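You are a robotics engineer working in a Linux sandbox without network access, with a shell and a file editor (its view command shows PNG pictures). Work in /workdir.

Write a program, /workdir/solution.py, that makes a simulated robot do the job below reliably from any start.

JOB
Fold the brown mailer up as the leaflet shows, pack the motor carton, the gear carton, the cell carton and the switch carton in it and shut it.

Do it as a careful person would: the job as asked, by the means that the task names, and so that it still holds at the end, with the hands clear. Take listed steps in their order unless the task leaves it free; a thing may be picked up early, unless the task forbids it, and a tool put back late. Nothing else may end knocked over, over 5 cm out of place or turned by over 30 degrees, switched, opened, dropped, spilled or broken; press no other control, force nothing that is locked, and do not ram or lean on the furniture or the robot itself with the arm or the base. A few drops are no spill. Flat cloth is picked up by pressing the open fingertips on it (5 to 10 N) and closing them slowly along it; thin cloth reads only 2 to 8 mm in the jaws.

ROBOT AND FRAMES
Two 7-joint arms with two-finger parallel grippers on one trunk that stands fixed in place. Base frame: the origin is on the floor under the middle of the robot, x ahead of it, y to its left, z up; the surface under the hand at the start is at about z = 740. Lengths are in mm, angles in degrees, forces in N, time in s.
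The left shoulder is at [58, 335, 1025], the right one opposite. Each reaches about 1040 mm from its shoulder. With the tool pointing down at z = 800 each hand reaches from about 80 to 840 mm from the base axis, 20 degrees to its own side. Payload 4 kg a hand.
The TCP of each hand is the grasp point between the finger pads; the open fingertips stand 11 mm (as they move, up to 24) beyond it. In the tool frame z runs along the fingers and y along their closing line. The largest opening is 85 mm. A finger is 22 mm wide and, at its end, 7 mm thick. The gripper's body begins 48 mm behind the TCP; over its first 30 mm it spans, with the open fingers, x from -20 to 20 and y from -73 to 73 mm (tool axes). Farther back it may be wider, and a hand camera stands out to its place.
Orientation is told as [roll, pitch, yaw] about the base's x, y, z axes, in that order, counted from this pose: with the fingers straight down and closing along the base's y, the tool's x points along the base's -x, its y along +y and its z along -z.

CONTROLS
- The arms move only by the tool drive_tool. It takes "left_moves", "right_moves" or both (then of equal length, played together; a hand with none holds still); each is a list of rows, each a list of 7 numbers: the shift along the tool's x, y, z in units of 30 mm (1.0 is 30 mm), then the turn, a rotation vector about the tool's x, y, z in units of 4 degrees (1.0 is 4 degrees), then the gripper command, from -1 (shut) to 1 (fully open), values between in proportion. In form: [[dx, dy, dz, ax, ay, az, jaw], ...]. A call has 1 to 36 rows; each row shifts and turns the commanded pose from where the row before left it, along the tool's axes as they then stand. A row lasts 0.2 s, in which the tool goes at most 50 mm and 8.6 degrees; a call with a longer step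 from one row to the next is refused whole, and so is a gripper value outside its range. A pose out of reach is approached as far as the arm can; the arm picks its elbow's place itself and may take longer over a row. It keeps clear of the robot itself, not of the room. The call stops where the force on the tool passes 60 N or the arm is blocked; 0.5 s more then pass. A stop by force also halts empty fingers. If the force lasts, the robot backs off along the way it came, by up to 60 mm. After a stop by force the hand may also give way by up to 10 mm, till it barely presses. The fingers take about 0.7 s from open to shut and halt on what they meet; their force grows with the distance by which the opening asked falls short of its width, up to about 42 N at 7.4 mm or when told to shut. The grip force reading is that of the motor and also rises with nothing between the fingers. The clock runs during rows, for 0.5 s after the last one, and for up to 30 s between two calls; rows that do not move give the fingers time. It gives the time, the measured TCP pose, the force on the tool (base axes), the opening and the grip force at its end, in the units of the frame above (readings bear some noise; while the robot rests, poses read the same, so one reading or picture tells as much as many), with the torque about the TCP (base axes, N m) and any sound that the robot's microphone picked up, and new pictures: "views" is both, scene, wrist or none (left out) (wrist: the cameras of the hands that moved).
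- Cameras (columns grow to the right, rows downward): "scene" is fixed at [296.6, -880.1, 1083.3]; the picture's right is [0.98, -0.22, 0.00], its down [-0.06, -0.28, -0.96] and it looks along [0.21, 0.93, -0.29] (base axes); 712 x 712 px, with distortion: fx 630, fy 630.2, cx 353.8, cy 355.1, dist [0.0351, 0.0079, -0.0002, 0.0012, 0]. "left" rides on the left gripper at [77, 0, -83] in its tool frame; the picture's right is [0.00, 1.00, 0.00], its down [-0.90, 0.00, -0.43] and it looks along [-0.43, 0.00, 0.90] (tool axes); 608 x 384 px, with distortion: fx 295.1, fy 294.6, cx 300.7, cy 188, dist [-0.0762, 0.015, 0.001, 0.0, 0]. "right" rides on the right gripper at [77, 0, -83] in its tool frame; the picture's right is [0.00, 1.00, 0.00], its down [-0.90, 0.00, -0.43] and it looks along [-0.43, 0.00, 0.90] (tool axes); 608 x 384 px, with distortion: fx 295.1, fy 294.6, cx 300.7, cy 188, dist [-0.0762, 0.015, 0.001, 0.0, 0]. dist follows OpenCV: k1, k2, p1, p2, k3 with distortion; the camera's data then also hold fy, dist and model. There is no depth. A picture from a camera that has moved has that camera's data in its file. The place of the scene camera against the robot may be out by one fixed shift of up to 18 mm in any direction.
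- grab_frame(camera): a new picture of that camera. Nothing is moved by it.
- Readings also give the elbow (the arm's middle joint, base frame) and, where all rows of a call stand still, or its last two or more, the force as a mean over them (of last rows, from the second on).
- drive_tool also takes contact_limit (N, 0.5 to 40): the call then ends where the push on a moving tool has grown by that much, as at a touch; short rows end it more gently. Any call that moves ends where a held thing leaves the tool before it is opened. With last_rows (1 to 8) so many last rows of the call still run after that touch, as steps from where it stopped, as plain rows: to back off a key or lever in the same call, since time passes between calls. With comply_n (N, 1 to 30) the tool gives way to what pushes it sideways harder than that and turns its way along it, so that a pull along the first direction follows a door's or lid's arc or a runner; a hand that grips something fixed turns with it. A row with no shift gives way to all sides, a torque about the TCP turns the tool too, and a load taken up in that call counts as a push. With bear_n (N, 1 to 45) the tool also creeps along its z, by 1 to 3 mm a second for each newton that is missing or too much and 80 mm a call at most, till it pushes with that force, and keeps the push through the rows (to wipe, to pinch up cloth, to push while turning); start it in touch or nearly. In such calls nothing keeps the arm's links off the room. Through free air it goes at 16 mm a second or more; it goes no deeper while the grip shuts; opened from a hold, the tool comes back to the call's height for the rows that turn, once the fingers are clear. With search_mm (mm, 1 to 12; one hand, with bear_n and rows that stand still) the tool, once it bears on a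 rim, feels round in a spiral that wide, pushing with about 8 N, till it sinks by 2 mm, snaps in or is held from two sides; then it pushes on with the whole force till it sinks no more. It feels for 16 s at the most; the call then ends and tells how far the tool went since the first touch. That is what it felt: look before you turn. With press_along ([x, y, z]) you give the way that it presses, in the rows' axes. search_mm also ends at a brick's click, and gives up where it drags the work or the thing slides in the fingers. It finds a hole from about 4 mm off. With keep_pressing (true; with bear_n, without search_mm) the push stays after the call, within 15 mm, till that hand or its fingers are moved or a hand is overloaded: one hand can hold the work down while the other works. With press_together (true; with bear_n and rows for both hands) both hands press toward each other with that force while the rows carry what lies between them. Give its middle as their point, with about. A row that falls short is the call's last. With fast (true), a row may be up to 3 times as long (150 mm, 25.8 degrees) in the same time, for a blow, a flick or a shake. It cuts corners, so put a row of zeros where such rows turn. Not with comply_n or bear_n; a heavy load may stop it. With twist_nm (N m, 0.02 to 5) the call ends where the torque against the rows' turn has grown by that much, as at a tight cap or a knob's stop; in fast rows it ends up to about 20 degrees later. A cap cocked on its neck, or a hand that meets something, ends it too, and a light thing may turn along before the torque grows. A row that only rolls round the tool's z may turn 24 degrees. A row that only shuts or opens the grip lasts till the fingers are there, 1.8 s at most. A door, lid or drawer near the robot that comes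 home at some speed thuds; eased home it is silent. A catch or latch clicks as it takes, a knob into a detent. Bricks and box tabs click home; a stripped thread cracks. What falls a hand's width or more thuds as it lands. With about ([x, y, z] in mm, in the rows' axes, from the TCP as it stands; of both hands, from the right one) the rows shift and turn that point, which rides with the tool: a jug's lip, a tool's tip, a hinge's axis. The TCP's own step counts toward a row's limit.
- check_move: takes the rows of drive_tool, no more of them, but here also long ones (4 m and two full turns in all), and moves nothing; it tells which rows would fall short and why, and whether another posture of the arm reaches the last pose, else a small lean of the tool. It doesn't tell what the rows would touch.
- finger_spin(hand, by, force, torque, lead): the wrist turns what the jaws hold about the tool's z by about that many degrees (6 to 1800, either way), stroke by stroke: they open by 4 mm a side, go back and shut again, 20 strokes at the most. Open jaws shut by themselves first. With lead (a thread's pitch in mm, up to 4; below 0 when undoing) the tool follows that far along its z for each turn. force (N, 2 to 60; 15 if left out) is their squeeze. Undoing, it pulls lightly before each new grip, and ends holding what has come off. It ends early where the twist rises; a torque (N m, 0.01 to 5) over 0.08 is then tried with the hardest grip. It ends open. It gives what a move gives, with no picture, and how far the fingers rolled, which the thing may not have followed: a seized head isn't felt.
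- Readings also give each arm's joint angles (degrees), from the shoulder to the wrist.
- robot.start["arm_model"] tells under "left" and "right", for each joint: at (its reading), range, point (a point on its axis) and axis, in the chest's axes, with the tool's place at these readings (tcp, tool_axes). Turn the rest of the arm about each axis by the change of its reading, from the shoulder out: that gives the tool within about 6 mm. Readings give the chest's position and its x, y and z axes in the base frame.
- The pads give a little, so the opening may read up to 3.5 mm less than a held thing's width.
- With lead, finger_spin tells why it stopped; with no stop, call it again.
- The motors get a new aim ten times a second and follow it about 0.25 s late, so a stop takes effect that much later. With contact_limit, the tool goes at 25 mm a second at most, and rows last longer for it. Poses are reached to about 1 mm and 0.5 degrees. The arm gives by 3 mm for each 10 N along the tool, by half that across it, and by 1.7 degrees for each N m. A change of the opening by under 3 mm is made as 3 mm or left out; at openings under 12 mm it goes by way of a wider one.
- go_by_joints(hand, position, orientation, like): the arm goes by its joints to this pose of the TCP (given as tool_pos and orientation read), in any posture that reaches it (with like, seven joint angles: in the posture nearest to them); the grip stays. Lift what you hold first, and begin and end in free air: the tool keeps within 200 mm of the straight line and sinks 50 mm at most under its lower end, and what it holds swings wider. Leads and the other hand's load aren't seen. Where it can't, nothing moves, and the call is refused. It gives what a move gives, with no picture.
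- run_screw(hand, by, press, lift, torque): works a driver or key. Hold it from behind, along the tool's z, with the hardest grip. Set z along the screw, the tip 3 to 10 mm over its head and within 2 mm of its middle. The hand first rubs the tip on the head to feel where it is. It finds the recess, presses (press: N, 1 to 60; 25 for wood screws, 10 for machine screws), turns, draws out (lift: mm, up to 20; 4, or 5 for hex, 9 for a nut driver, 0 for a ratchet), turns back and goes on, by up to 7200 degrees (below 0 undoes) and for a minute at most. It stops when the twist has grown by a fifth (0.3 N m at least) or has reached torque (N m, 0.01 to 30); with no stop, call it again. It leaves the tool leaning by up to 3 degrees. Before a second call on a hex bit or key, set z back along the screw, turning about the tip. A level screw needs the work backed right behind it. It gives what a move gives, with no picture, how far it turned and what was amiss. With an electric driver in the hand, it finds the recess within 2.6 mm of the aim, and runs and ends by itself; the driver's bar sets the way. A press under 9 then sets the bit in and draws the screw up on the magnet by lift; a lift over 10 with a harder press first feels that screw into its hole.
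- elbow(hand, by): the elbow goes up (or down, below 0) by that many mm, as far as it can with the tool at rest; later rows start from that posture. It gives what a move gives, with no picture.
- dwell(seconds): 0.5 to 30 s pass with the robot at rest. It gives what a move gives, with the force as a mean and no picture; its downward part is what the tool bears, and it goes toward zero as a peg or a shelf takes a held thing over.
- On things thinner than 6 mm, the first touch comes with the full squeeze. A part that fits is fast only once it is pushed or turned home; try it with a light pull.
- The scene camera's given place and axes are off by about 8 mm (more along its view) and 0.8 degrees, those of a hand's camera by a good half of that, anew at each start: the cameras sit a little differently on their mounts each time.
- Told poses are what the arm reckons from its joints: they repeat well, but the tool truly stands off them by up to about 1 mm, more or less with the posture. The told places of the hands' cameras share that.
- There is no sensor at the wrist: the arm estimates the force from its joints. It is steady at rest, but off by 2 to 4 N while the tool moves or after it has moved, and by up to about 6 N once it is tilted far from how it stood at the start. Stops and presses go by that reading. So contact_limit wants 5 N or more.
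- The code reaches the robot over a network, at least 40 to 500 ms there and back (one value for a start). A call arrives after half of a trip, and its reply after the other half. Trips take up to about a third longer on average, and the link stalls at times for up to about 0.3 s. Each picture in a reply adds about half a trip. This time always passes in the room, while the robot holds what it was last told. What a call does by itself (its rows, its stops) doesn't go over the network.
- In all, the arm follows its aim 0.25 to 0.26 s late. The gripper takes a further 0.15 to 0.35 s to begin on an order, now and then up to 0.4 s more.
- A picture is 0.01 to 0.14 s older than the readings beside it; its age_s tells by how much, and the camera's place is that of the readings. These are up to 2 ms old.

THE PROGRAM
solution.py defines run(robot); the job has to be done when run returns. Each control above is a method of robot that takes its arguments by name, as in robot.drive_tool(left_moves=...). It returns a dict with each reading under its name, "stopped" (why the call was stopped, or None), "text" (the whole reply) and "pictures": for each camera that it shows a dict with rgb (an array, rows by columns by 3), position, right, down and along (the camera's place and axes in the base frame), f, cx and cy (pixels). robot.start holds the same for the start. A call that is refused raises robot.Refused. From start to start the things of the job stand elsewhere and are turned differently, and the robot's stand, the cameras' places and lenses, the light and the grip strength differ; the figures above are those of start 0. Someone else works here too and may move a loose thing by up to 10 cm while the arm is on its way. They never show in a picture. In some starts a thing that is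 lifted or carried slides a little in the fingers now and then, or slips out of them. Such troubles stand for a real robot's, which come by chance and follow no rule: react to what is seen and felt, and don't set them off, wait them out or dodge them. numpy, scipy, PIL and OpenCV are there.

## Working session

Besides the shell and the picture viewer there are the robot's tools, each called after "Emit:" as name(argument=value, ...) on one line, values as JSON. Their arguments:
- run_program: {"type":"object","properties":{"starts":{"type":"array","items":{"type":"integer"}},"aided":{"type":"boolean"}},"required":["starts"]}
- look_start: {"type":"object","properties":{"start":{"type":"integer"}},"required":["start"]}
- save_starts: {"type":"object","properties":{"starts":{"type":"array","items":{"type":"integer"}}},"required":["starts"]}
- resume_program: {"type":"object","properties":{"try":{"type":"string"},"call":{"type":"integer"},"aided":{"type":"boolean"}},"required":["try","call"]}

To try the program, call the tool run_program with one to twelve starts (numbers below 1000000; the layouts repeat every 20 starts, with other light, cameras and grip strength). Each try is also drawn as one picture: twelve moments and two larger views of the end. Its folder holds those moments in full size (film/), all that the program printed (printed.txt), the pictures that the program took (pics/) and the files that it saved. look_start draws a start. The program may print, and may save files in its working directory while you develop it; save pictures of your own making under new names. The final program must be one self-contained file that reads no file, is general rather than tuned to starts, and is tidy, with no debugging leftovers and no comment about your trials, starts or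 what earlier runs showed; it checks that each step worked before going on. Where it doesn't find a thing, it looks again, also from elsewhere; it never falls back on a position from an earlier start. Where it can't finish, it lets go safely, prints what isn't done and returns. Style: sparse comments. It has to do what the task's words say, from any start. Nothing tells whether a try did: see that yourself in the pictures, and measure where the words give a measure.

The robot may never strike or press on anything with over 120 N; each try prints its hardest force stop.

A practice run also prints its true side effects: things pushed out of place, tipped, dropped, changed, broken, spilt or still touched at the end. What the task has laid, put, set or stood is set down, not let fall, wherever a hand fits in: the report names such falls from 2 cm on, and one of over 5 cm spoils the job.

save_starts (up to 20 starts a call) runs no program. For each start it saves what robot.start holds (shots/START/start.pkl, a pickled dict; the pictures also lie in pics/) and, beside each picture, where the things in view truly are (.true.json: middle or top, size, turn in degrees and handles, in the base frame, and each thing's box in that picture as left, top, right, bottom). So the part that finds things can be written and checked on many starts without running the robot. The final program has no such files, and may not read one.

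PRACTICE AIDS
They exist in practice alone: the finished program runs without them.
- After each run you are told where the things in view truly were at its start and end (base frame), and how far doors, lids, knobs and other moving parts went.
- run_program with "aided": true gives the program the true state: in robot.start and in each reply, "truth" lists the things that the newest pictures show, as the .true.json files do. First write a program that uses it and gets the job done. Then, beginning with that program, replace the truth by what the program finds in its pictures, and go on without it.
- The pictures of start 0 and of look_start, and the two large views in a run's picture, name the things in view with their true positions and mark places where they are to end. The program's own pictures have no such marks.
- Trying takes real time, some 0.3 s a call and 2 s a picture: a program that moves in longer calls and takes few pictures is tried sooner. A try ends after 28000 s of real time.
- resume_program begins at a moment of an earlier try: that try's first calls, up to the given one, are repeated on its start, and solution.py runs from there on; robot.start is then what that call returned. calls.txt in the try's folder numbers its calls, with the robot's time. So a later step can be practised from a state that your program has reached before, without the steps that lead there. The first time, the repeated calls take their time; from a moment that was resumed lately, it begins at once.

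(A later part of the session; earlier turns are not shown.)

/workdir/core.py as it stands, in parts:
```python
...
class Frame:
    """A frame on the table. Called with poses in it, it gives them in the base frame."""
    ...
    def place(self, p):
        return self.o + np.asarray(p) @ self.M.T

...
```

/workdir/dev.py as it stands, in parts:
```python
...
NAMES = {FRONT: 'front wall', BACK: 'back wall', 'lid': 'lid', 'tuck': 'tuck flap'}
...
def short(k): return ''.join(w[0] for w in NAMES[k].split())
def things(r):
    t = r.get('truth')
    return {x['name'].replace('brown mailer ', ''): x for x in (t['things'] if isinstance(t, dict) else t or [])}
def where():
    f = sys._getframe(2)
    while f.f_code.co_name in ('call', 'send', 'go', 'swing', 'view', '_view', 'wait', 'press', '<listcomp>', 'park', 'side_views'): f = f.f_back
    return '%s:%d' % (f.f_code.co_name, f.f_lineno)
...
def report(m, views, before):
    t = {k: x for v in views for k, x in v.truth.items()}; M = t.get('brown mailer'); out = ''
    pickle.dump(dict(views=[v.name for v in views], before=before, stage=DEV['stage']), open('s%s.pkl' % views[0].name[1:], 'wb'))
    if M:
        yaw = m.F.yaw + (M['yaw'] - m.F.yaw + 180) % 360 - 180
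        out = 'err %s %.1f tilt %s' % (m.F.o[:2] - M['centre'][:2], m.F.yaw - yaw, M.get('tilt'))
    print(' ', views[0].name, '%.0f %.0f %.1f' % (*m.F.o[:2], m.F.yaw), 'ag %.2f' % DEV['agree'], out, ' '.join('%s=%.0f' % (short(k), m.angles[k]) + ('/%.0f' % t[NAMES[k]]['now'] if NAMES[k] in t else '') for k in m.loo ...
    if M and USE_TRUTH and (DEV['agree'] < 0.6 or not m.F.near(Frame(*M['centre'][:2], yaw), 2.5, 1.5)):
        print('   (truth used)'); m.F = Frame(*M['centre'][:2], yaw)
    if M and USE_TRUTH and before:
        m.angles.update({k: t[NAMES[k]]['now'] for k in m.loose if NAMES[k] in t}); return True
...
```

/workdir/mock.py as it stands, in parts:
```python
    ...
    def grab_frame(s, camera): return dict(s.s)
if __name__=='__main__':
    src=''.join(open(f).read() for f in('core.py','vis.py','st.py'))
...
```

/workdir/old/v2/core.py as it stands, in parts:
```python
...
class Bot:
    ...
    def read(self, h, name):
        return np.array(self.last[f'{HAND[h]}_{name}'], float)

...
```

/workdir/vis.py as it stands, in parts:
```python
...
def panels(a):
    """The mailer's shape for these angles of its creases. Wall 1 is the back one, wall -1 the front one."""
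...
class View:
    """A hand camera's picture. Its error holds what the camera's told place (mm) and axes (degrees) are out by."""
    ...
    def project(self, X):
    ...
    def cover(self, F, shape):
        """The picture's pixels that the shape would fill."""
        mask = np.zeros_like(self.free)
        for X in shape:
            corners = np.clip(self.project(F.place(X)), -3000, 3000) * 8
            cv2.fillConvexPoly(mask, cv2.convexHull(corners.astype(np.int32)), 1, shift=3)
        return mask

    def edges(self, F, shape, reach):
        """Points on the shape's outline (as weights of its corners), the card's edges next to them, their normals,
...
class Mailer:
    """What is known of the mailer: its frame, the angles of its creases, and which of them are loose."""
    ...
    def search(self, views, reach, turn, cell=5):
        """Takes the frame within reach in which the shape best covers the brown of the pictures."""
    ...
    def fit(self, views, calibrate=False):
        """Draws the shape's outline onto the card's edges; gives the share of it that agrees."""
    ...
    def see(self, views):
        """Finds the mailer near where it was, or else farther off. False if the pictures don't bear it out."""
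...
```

View /workdir/w/m.png

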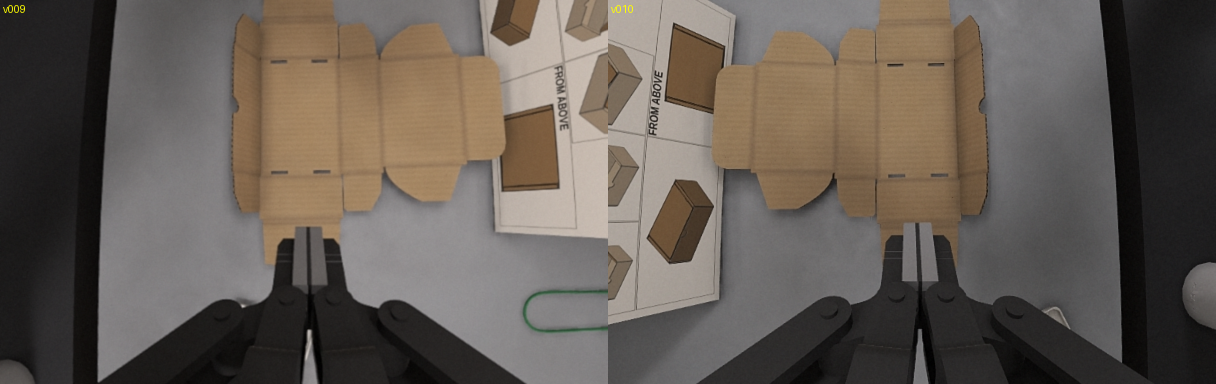

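```bash
cd /workdir && cat > rp.py <<'EOF'
import sys,pickle,glob,os,time
exec(''.join(open('/workdir/'+f).read() for f in('core.py','vis.py','st.py')))
np.set_printoptions(precision=1,suppress=True,linewidth=200)
exec(open('/workdir/dev.py').read().split('def where')[0])
def load(d,name):
    P=pickle.load(open(f'{d}/{name}.pkl','rb')); P['picture']['rgb']=cv2.imread(f'{d}/{name}.png')[...,::-1].copy()
    v=View(P['picture'],P['error'],P['hands']); v.truth=P['truth']; v.meta=P; v.name=name; return v
def replay(d,s):
    S=pickle.load(open(f'{d}/{s}.pkl','rb')); V=[load(d,n) for n in S['views']]
    if S['before'] is None:
        E={v.meta['h']:np.zeros(6) for v in V}
        for v in V: v.error=E[v.meta['h']]
        m=Mailer(Frame(490,0,-90)); m.search(V,260,180); return m,V,m.fit(V,True),S
    o,yaw,ang,loose=S['before']; m=Mailer(Frame(*o[:2],yaw)); m.angles.update(ang); m.loose=loose
    ag=[]; f=m.fit; m.fit=lambda *a:(ag.append(f(*a)),ag[-1])[1]; m.see(V); return m,V,ag[-1],S
def line(m,V,ag):
    t={k:x for v in V for k,x in v.truth.items()}; M=t.get('brown mailer'); out=''
    if M: out='err %s %.1f'%(m.F.o[:2]-M['centre'][:2],(m.F.yaw-M['yaw']+180)%360-180)
    return 'ag %.2f %s '%(ag,out)+' '.join('%s=%.0f'%(short(k),m.angles[k])+('/%.0f'%t[NAMES[k]]['now'] if NAMES[k] in t else '') for k in m.loose)
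def draw(m,V):
    out=[]
    for v in V:
        im=v.rgb.copy(); im[v.free==0]//=2; W,q,n,c=v.edges(m.F,panels(m.angles),3); X=v.project(W@m.F.place(np.vstack(panels(m.angles)))); g=np.abs(((X-q)*n).sum(1))
        cv2.drawContours(im,cv2.findContours(v.cover(m.F,panels(m.angles)),cv2.RETR_LIST,cv2.CHAIN_APPROX_NONE)[0],-1,(0,0,255),1)
        for p,e in zip(q,g): cv2.circle(im,p.round().astype(int).tolist(),1,(0,255,0) if e<1.5 else (255,0,0),-1)
        out.append(im)
    if len(out)%2: out.append(out[0]*0)
    return np.vstack([np.hstack(out[i:i+2]) for i in range(0,len(out),2)])
if __name__=='__main__':
    ims=[]
    for a in sys.argv[1:]:
        r,s=a.split('/')
        for f in sorted(glob.glob(f'/workdir/runs/{r}*/s{s}.pkl')):
            if 'state' in f: continue
            d=os.path.dirname(f); m,V,ag,S=replay(d,os.path.basename(f)[:-4]); print(f[14:-4],S['stage'],line(m,V,ag))
            if len(ims)<3: ims.append(draw(m,V))
    cv2.imwrite('/workdir/w/m.png',np.vstack(ims)[...,::-1])
EOF
time python3 rp.py 033_start34/007 033_start27/017
```

```text
033_start34/s007 crease_walls ag 0.56 err [-0.5 -0.6] 0.6 
033_start27/s017 lock_second-1 ag 0.89 err [-0.5 -1.4] -0.5 l=-3/-1 lbe=60/68 lfe=67/76 low=8 lwt=1 liw=80/14
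real	0m1.449s
user	0m1.407s
sys	0m0.083s
```

View /workdir/w/m.png

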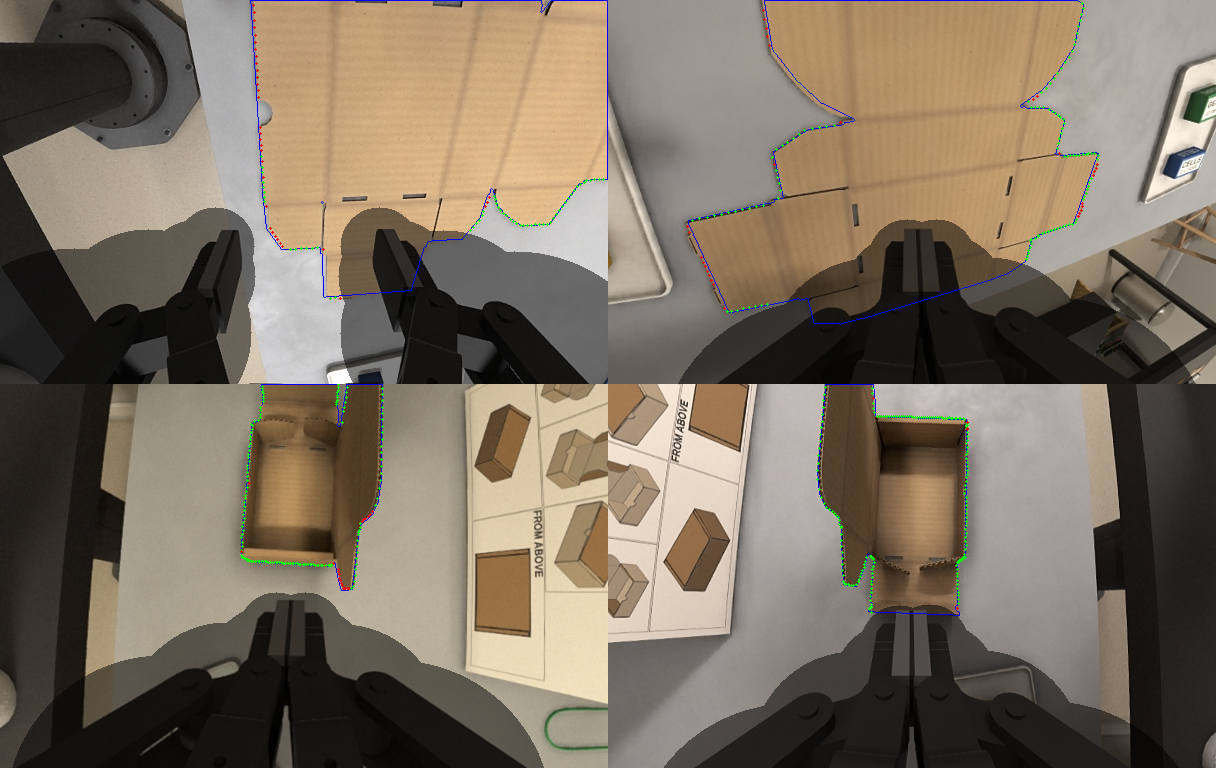

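```bash
cd /workdir && wc -l core.py vis.py st.py dev.py && cat core.py
```

```text
  226 core.py
  230 vis.py
  519 st.py
   90 dev.py
 1065 total
"""Folds the mailer blank into a box, packs the four cartons in it and shuts it.

A pose is (place, axes, opening). A hand h is 1 for the right and -1 for the left. The mailer's frame lies on
the table under the middle of its floor, with x to its right and y toward its lid.
"""
import re
from collections import defaultdict

import cv2
import numpy as np
from scipy.optimize import least_squares
from scipy.spatial.transform import Rotation as Rot

HAND = {1: 'right', -1: 'left'}
DOWN = np.diag([-1.0, 1.0, -1.0])
WAIT = [(None, None, None)]
TABLE = 740


class Failed(Exception):
    pass


def A(*v):
    return np.array(v, float)


def cs(a):
    return np.cos(np.radians(a)), np.sin(np.radians(a))


def rx(a):
    c, s = cs(a)
    return A((1, 0, 0), (0, c, -s), (0, s, c))


def ry(a):
    c, s = cs(a)
    return A((c, 0, s), (0, 1, 0), (-s, 0, c))


def rz(a):
    c, s = cs(a)
    return A((c, -s, 0), (s, c, 0), (0, 0, 1))


def axes(z, x):
    z = A(*z) / np.linalg.norm(z)
    x = A(*x) - z * (A(*x) @ z)
    x /= np.linalg.norm(x)
    return np.c_[x, np.cross(z, x), z]


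def tip_length(w):
    return np.sqrt(57.5 ** 2 - (w / 2 - 5.7) ** 2) - 33


def tip(p, R, w=0, side=None):
    """Pose that puts the middle of the fingertips, or the pad's end on the given side, at p."""
    q = A(*p) - tip_length(w) * R[:, 2]
    if side is not None:
        q -= R[:, 1] * np.sign(R[:, 1] @ A(*side)) * w / 2
    return q, R, w


def shifted(pose, *d, w=None):
    return pose[0] + A(*d), pose[1], pose[2] if w is None else w


def backed(pose, d, w=None):
    return shifted(pose, *(-d * pose[1][:, 2]), w=w)


def turned(pose, R, about):
    return A(*about) + R @ (pose[0] - A(*about)), R @ pose[1], pose[2]


class Frame:
    """A frame on the table. Called with poses in it, it gives them in the base frame."""

    def __init__(self, x, y, yaw, z=TABLE):
        self.o, self.yaw, self.M = A(x, y, z), yaw, rz(yaw)

    def __call__(self, *way):
        return [(self.o + self.M @ p, self.M @ R, w) for p, R, w in way]

    def place(self, p):
        return self.o + np.asarray(p) @ self.M.T

    def local(self, p):
        return (np.asarray(p) - self.o) @ self.M

    def near(self, other, mm, degrees):
        return np.linalg.norm(self.o - other.o) < mm and abs(self.yaw - other.yaw) < degrees

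    def toward(self, other, n, pivot=(0, 110, 0)):
        """Frames from this one to the other, in which the pivot goes straight."""
        for t in np.linspace(0, 1, n):
            yaw = self.yaw + t * (other.yaw - self.yaw)
            x, y, z = (1 - t) * self.place(pivot) + t * other.place(pivot) - rz(yaw) @ pivot
            yield Frame(x, y, yaw, z)


class Bot:
    def __init__(self, robot):
        self.robot, self.last, self.clicks = robot, robot.start, 0
        self.home = Frame(490, 0, -90)
        self.camera_error = {h: np.zeros(6) for h in HAND}
        self.pose = {h: (*self.measured(h), min(self.width(h), 85)) for h in HAND}

    def call(self, control, **arguments):
        try:
            self.last = {**self.last, **getattr(self.robot, control)(**arguments)}
        except self.robot.Refused as why:
            self.sync(HAND)
            raise Failed(why)
        self.clicks += ''.join(re.findall('heard.*', self.last['text'])).count('click')
        return self.last

    def measured(self, h):
        turn = Rot.from_euler('xyz', self.last[HAND[h] + '_orientation'], degrees=True)
        return A(*self.last[HAND[h] + '_tool_pos']), turn.as_matrix() @ DOWN

    def width(self, h):
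        return float(self.last[HAND[h] + '_grip_width'])

    def check_grip(self, h, what, least, most):
        if not least <= self.width(h) <= most:
            raise Failed(f'{what} is not in the {HAND[h]} hand')

    def sync(self, hands):
        for h in hands:
            self.pose[h] = *self.measured(h), self.pose[h][2]

    def steps(self, ways, v, turn):
        now, out = {h: self.pose[h] for h in ways}, []
        for k in range(max(map(len, ways.values()))):
            to = {h: tuple(b if a is None else a for a, b in zip(way[min(k, len(way) - 1)], now[h]))
                  for h, way in ways.items()}
            rv = {h: Rot.from_matrix(now[h][1].T @ to[h][1]).as_rotvec() for h in ways}
            n = int(np.ceil(max(max(np.linalg.norm(to[h][0] - now[h][0]) / v,
                                    np.degrees(np.linalg.norm(rv[h])) / turn, 1e-3) for h in ways)))
            for t in np.arange(1, n + 1) / n:
                out.append({h: (now[h][0] + t * (to[h][0] - now[h][0]),
                                now[h][1] @ Rot.from_rotvec(t * rv[h]).as_matrix(),
                                now[h][2] + t * (to[h][2] - now[h][2])) for h in ways})
            now = to
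        return out

    def send(self, steps, **options):
        rows = defaultdict(list)
        for step in steps:
            for h, (p, R, w) in step.items():
                q, Q, _ = self.pose[h]
                turn = Rot.from_matrix(Q.T @ R).as_rotvec(degrees=True)
                row = np.r_[Q.T @ (p - q) / 30, turn / 4, np.clip(w / 42.5 - 1, -1, 1)]
                rows[HAND[h] + '_moves'].append(row.tolist())
                self.pose[h] = p, R, w
        return self.call('drive_tool', **rows, **options)['stopped']

    def go(self, h, way=None, v=45, turn=8.5, **options):
        """Follows one hand's way, or a dict of ways, by v mm and turn degrees a row. False if a touch ended it."""
        ways = h if way is None else {h: way}
        todo, stops = self.steps(ways, v, turn), 0
        while todo:
            why = self.send(todo[:36], **options)
            if not why:
                todo = todo[36:]
                if any(np.linalg.norm(self.measured(h)[0] - self.pose[h][0]) > 40 for h in ways):
                    self.sync(ways)
                    raise Failed('a hand fell short of its way')
                continue
            self.sync(HAND)
            row, stops = re.search(r'row (\d+)', why), stops + 1
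            if stops > 4 or not row or not re.search('left the tool|blocked', why):
                if 'contact_limit' in options:
                    return False
                raise Failed(why)
            todo = todo[min(int(row.group(1)), len(todo)) - 1:]
            todo = self.steps({h: [step[h] for step in todo] for h in ways}, v * 1.05, 8.55)
        if 'bear_n' in options:
            self.sync(ways)
        return True

    def by(self, h, *d, w=None):
        return [shifted(self.pose[h], *d, w=w)]

    def posture(self, h, p, R, inward):
        """Joint angles for a pose, with the upper arm turned in by so much and the wrist unflipped."""
        model, chest = self.robot.start['arm_model'][HAND[h]], A(*self.robot.start['chest position'])

        def tool(q):
            Q, t = np.eye(3), chest
            for point, axis, angle in zip(model['point'], model['axis'], np.radians(q - model['at'])):
                J = Rot.from_rotvec(A(*axis) * angle).as_matrix()
                t, Q = t + Q @ (point - J @ point), Q @ J
            return Q @ model['tcp'] + t, Q @ np.transpose(model['tool_axes'])

        def miss(rest, p, R):
            t, Q = tool(np.r_[inward, rest])
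            return np.r_[t - p, 200 * Rot.from_matrix(R.T @ Q).as_rotvec()]

        q = A(inward, 35, -15, 90, 10, 60, 70)
        p0, R0 = tool(q)
        turn = Rot.from_matrix(R0.T @ R).as_rotvec()
        for t in (0.25, 0.5, 0.75, 1):
            aim = p0 + t * (p - p0), R0 @ Rot.from_rotvec(t * turn).as_matrix()
            q[1:] = least_squares(miss, q[1:], args=aim, max_nfev=8).x
        return (q + 180) % 360 - 180

    def swing(self, h, F, pose, inward=0):
        """Goes to a pose in free air by the joints, so that the elbow stays up and off the room's walls."""
        (p, R, _), = F(pose)
        angles = Rot.from_matrix(R @ DOWN.T).as_euler('xyz', degrees=True)
        self.call('go_by_joints', hand=HAND[h], position=p.tolist(), orientation=angles.tolist(),
                  like=self.posture(h, p, R, inward).tolist())
        self.sync(HAND if self.last['stopped'] else [h])
        if np.linalg.norm(self.pose[h][0] - p) > 15:
            raise Failed(self.last['stopped'] or 'a hand fell short of its place')

    def wait(self, seconds):
        self.call('dwell', seconds=seconds)

    def view(self, h):
        picture = self.call('grab_frame', camera=HAND[h])['pictures'][HAND[h]]
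        return View(picture, self.camera_error[h], [(*self.measured(g), self.width(g)) for g in HAND])
```

```bash
cd /workdir && cat vis.py
```

```text
# Sight. A shape is a list of convex solids, each given by its corners.

CARTONS = dict(motor=(58, 36, 22), gear=(48, 36, 20), cell=(56, 32, 18), switch=(52, 34, 18))
COLOURS = dict(motor=(50, 1.0), gear=(128, 0.3), cell=(217, 0.44), switch=(5, 0.62))  # hue, strength
EAR = (85, 58.5), (139, 58.5), (139, 98), (112, 112), (85, 113)
WING = (77.2, 117), (100, 131), (115, 148), (127, 168), (127, 203), (77.2, 220)


def panel(outline, *folds):
    X = np.array([(u, v, z) for u, v in outline for z in (0, 2.8)], float)
    for R, u, v in folds:
        X = (X - (u, v, 1.4)) @ R.T + (u, v, 1.4)
    return X


def mirrored(*half):
    return [*half, *[(-u, v) for u, v in half]]


def panels(a):
    """The mailer's shape for these angles of its creases. Wall 1 is the back one, wall -1 the front one."""
    wall = {e: (rx(e * a['wall', e]), 0, e * 56.5) for e in (1, -1)}
    lid = (rx(a['lid']), 0, 114.7), wall[1]
    shape = [panel(mirrored((88.2, -56.5), (88.2, 56.5))),
             panel(mirrored((77.2, 114.7), (77.2, 224.4)), *lid),
             panel(mirrored((73, 224.4), (73, 258), (68, 270), (56, 275.5)), (rx(a['tuck']), 0, 224.4), *lid)]
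    shape += [panel(mirrored((85, e * 56.5), (85, e * 114.1 + 0.6)), wall[e]) for e in wall]
    for h in HAND:
        shape.append(panel([(h * u, v) for u, v in WING], (ry(-h * a['wing', h]), h * 77.2, 0), *lid))
        shape += [panel([(h * u, e * v) for u, v in EAR], (ry(-h * a['ear', e, h]), h * 85, 0), wall[e]) for e in wall]
        folds = []
        for crease, *ends in (('outer', (88.2, 58), (146.2, 58)), ('top', (146.2, 55.5), (153.1, 55.5)),
                              ('inner', (153.1, 55.5), (210, 52))):
            folds.insert(0, (ry(-h * a[crease, h]), h * ends[0][0], 0))
            shape.append(panel([(h * u, e * v) for u, v in ends for e in wall], *folds))
    return shape


def block(length, width, height):
    return np.array([(u, v, z) for u in (-length / 2, length / 2) for v in (-width / 2, width / 2) for z in (0, height)])


class View:
    """A hand camera's picture. Its error holds what the camera's told place (mm) and axes (degrees) are out by."""

    def __init__(self, picture, error, hands):
        self.picture, self.error, self.rgb = picture, error, picture['rgb']
        self.place = A(*picture['position'])
        self.axes = np.c_[picture['right'], picture['down'], picture['along']]
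        self.free = np.ones(self.rgb.shape[:2], np.uint8)
        for p, R, w in hands:
            balls = [(0, s * (w / 2 + y), z, r) for s in (1, -1) for y, z, r in ((6, 13, 16), (8, -6, 20), (16, -32, 28), (25, -55, 32))]
            for *q, r in balls + [(80, 0, -92, 38)] + [(0, 0, z, 55) for z in range(-90, -340, -40)]:
                depth = (p + R @ q - self.place) @ self.axes[:, 2]
                if depth > r + 5:
                    middle = np.clip(self.project(p + R @ q), -5000, 5000).astype(int)
                    cv2.circle(self.free, middle.tolist(), int(picture['f'] * r / depth), 0, -1)
        logs = np.log(cv2.GaussianBlur(self.rgb.astype(np.float32), (0, 0), 0.7) + 10)
        tint = logs - logs.mean(2, keepdims=True)
        plain = tint[self.free > 0]
        self.tint = tint - np.median(plain[np.ptp(plain, axis=1) <= np.percentile(np.ptp(plain, axis=1), 60)], axis=0)
        self.brown = np.clip((self.tint[..., 0] - self.tint[..., 2]) / 0.6, 0, 1)

    def project(self, X):
        d = ((X - self.place) @ self.axes - self.error[:3]) @ Rot.from_rotvec(self.error[3:], degrees=True).as_matrix()
        x, y = (d[..., k] / np.maximum(d[..., 2], 5) for k in (0, 1))
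        P, r = self.picture, np.minimum(x * x + y * y, 3)
        k1, k2, p1, p2, k3 = P['dist']
        s = 1 + r * (k1 + r * (k2 + r * k3))
        return np.stack([P['f'] * (x * s + 2 * p1 * x * y + p2 * (r + 2 * x * x)) + P['cx'],
                         P['fy'] * (y * s + 2 * p2 * x * y + p1 * (r + 2 * y * y)) + P['cy']], -1)

    def on_plane(self, pixel, z):
        start = self.place + self.axes[:, 2] * 100
        return np.r_[least_squares(lambda xy: self.project(np.r_[xy, z]) - pixel, self.shadow(start, z)).x, z]

    def shadow(self, X, z=TABLE):
        """Where the lines of sight through points meet a level plane."""
        d = X - self.place
        return self.place[:2] + d[..., :2] * (z - self.place[2]) / np.minimum(d[..., 2:], -10)

    def sample(self, image, q):
        q = np.clip(q, -1000, 3000).astype(np.float32)
        return cv2.remap(image, q[..., 0], q[..., 1], cv2.INTER_LINEAR)

    def cover(self, F, shape):
        """The picture's pixels that the shape would fill."""
        mask = np.zeros_like(self.free)
        for X in shape:
            corners = np.clip(self.project(F.place(X)), -3000, 3000) * 8
            cv2.fillConvexPoly(mask, cv2.convexHull(corners.astype(np.int32)), 1, shift=3)
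        return mask

    def edges(self, F, shape, reach):
        """Points on the shape's outline (as weights of its corners), the card's edges next to them, their normals,
        and how many points were in sight."""
        corners, first, rows = F.place(np.vstack(shape)), 0, []
        for X in shape:
            hull = first + cv2.convexHull(self.shadow(F.place(X)).astype(np.float32), returnPoints=False)[:, 0]
            first += len(X)
            for i, j in zip(hull, np.roll(hull, -1)):
                n = int(np.linalg.norm(corners[i] - corners[j]) / 5)
                rows += [(i, j, (k + 0.5) / n) for k in range(n)]
        i, j, t = (np.array(column) for column in zip(*rows))
        weights = np.eye(first)[i] * (1 - t[:, None]) + np.eye(first)[j] * t[:, None]
        q = self.project(weights @ corners)
        normal = (self.project(weights @ corners + 0.02 * (corners[j] - corners[i])) - q)[:, ::-1] * (-1, 1)
        normal /= np.linalg.norm(normal, axis=1, keepdims=True) + 1e-9
        seen = self.sample(self.free * (1 - self.cover(F, shape)) * 255, (q + 3 * normal)[None])[0] > 250
        seen &= self.sample(self.free, (q - 4 * normal)[None])[0] > 0
        t = np.arange(-reach - 2.5, reach + 2.6, 0.25)
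        profile = self.sample(self.brown, q[:, None] + t[:, None] * normal[:, None])
        fall = cv2.filter2D(profile, -1, np.r_[np.ones(10), 0, -np.ones(10)][None] / 10)[:, 10:-10]
        best = fall.argmax(1)
        found = seen & (fall.max(1) > 0.35) & (best > 0) & (best < fall.shape[1] - 1)
        return weights[found], (q + t[best + 10, None] * normal)[found], normal[found], seen.sum()


class Mailer:
    """What is known of the mailer: its frame, the angles of its creases, and which of them are loose."""

    def __init__(self, F):
        self.F, self.angles, self.loose = F, defaultdict(float), []

    def expect(self, angles, loose=True):
        self.angles.update(angles)
        self.loose = [key for key in self.loose if key not in angles] + list(angles) * loose

    def search(self, views, reach, turn, cell=5):
        """Takes the frame within reach in which the shape best covers the brown of the pictures."""
        F, shape, half, span = self.F, panels(self.angles), 75, int(reach / cell)
        grid = np.arange(-half - span, half + span + 1) * cell
        X = np.stack(np.broadcast_arrays(F.o[0] + grid, F.o[1] + grid[:, None], TABLE), -1)
        maps, best = [view.sample((view.brown - 0.6) * view.free, view.project(X)) for view in views], -np.inf
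        for yaw in F.yaw + np.arange(-turn, turn + 1, 4):
            score = 0
            for view, brown in zip(views, maps):
                mask = np.zeros((2 * half + 1,) * 2, np.float32)
                for Y in shape:
                    corners = (view.shadow(Frame(*F.o[:2], yaw).place(Y)) - F.o[:2]) / cell + half
                    cv2.fillConvexPoly(mask, cv2.convexHull((corners * 8).astype(np.int32)), 1, shift=3)
                score = score + cv2.matchTemplate(brown, 2 * mask - cv2.dilate(mask, np.ones((11, 11))), cv2.TM_CCORR)
            _, top, _, at = cv2.minMaxLoc(score)
            if top > best:
                best, self.F = top, Frame(*F.o[:2] + (A(*at) - span) * cell, yaw)

    def bend(self, views):
        """Turns one loose crease after the other to where the shape best covers the brown."""
        gains = [(view.brown - 0.5) * view.free for view in views]

        def score(key, by):
            angles = self.angles.copy()
            angles[key] += by
            shape = panels(angles)
            return sum(gain[view.cover(self.F, shape) > 0].sum() for view, gain in zip(views, gains)) - 3 * abs(by)

        for turns in ((0, -80, -60, -45, -30, -20, -10, 10, 20, 35), (0, -10, -5, 5, 10)):
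            for key in self.loose:
                self.angles[key] += max((by for by in turns if -20 < self.angles[key] + by < 125 or not by),
                                        key=lambda by: score(key, by))

    def fit(self, views, calibrate=False):
        """Draws the shape's outline onto the card's edges; gives the share of it that agrees."""
        errors, n = list({id(view.error): view.error for view in views}.values()) * calibrate, 4 + len(self.loose)
        spread = np.r_[30, 30, 10, 1, [6] * len(self.loose), [4, 4, 4, 0.5, 0.5, 0.5] * len(errors)]
        prior = np.r_[self.F.o[:2], self.F.yaw, 0, [self.angles[key] for key in self.loose], np.zeros(6 * len(errors))]
        x = np.concatenate([prior[:n], *errors])

        def gaps(x):
            self.F = Frame(*x[:3])
            self.angles.update(zip(self.loose, x[4:n]))
            for k, error in enumerate(errors):
                error[:] = x[n + 6 * k:][:6]
            corners = self.F.place(np.vstack(panels(self.angles)))
            return np.concatenate([((view.project(weights @ corners) - q) * normal).sum(1) + x[3]
                                   for view, (weights, q, normal, _) in zip(views, found)])

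        for reach in (12, 8, 4, 3):
            found = [view.edges(self.F, panels(self.angles), reach) for view in views]
            x = least_squares(lambda x: np.r_[np.arcsinh(gaps(x) * 3 / reach) * reach / 3, (x - prior) / spread],
                              x, x_scale=spread, max_nfev=8).x
            agree = (np.abs(gaps(x)) < 1.5).sum() / max(sum(row[-1] for row in found), 40)
        return agree

    def see(self, views):
        """Finds the mailer near where it was, or else farther off. False if the pictures don't bear it out."""
        F, angles = self.F, self.angles.copy()
        for reach in (0, 140):
            if reach:
                self.search(views, reach, 40)
            self.bend(views)
            if self.fit(views) > 0.6:
                return True
            self.F, self.angles = F, angles.copy()
        return False


def blobs(view, name):
    """Convex outlines of the patches that have a carton's colour."""
    hue, strength = COLOURS[name]
    r, g, b = np.moveaxis(view.tint, -1, 0)
    colour = (r - (g + b) / 2 + 0.866j * (g - b)) * np.exp(-1j * np.radians(hue))
    for level in (0.25, 0.38, 0.52, 0.65):
        mask = (colour.real - 0.8 * np.abs(colour.imag) > level * strength) & (np.abs(np.angle(colour)) < (0.33 if hue < 90 else 0.6))
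        mask = cv2.morphologyEx(mask.astype(np.uint8), cv2.MORPH_CLOSE, np.ones((3, 3)))
        for contour in cv2.findContours(mask, cv2.RETR_EXTERNAL, cv2.CHAIN_APPROX_SIMPLE)[0]:
            hull = cv2.convexHull(contour)[:, 0]
            if cv2.contourArea(hull) > 150:
                yield hull


def find_carton(view, name, size=None, foot=TABLE + 4):
    """The frame (x along its length) and the misfit in mm of the patch that looks most like the carton."""
    ways, corners = np.array([cs(a) for a in range(0, 360, 15)]), block(*size or CARTONS[name])
    best = None, np.inf
    for hull in blobs(view, name):
        middle = view.on_plane(hull.mean(0), foot + 10)
        scale = (middle - view.place) @ view.axes[:, 2] / view.picture['f']
        if not 600 < cv2.contourArea(hull) * scale ** 2 < 7000:
            continue
        extent = (hull @ ways.T).max(0)
        gaps = lambda x: ((view.project(Frame(*x[:3], foot).place(corners)) @ ways.T).max(0) - extent + x[3]) * scale
        start = min(([*middle[:2], yaw, 0] for yaw in range(0, 180, 15)), key=lambda x: np.var(gaps(x)))
        x = least_squares(gaps, start, loss='soft_l1', max_nfev=15).x
        misfit = np.sqrt(np.mean(gaps(x) ** 2)) + max(abs(x[3]) - 1.5, 0) * scale
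        if misfit < best[1]:
            best = Frame(*x[:3], foot), misfit
    return best
```

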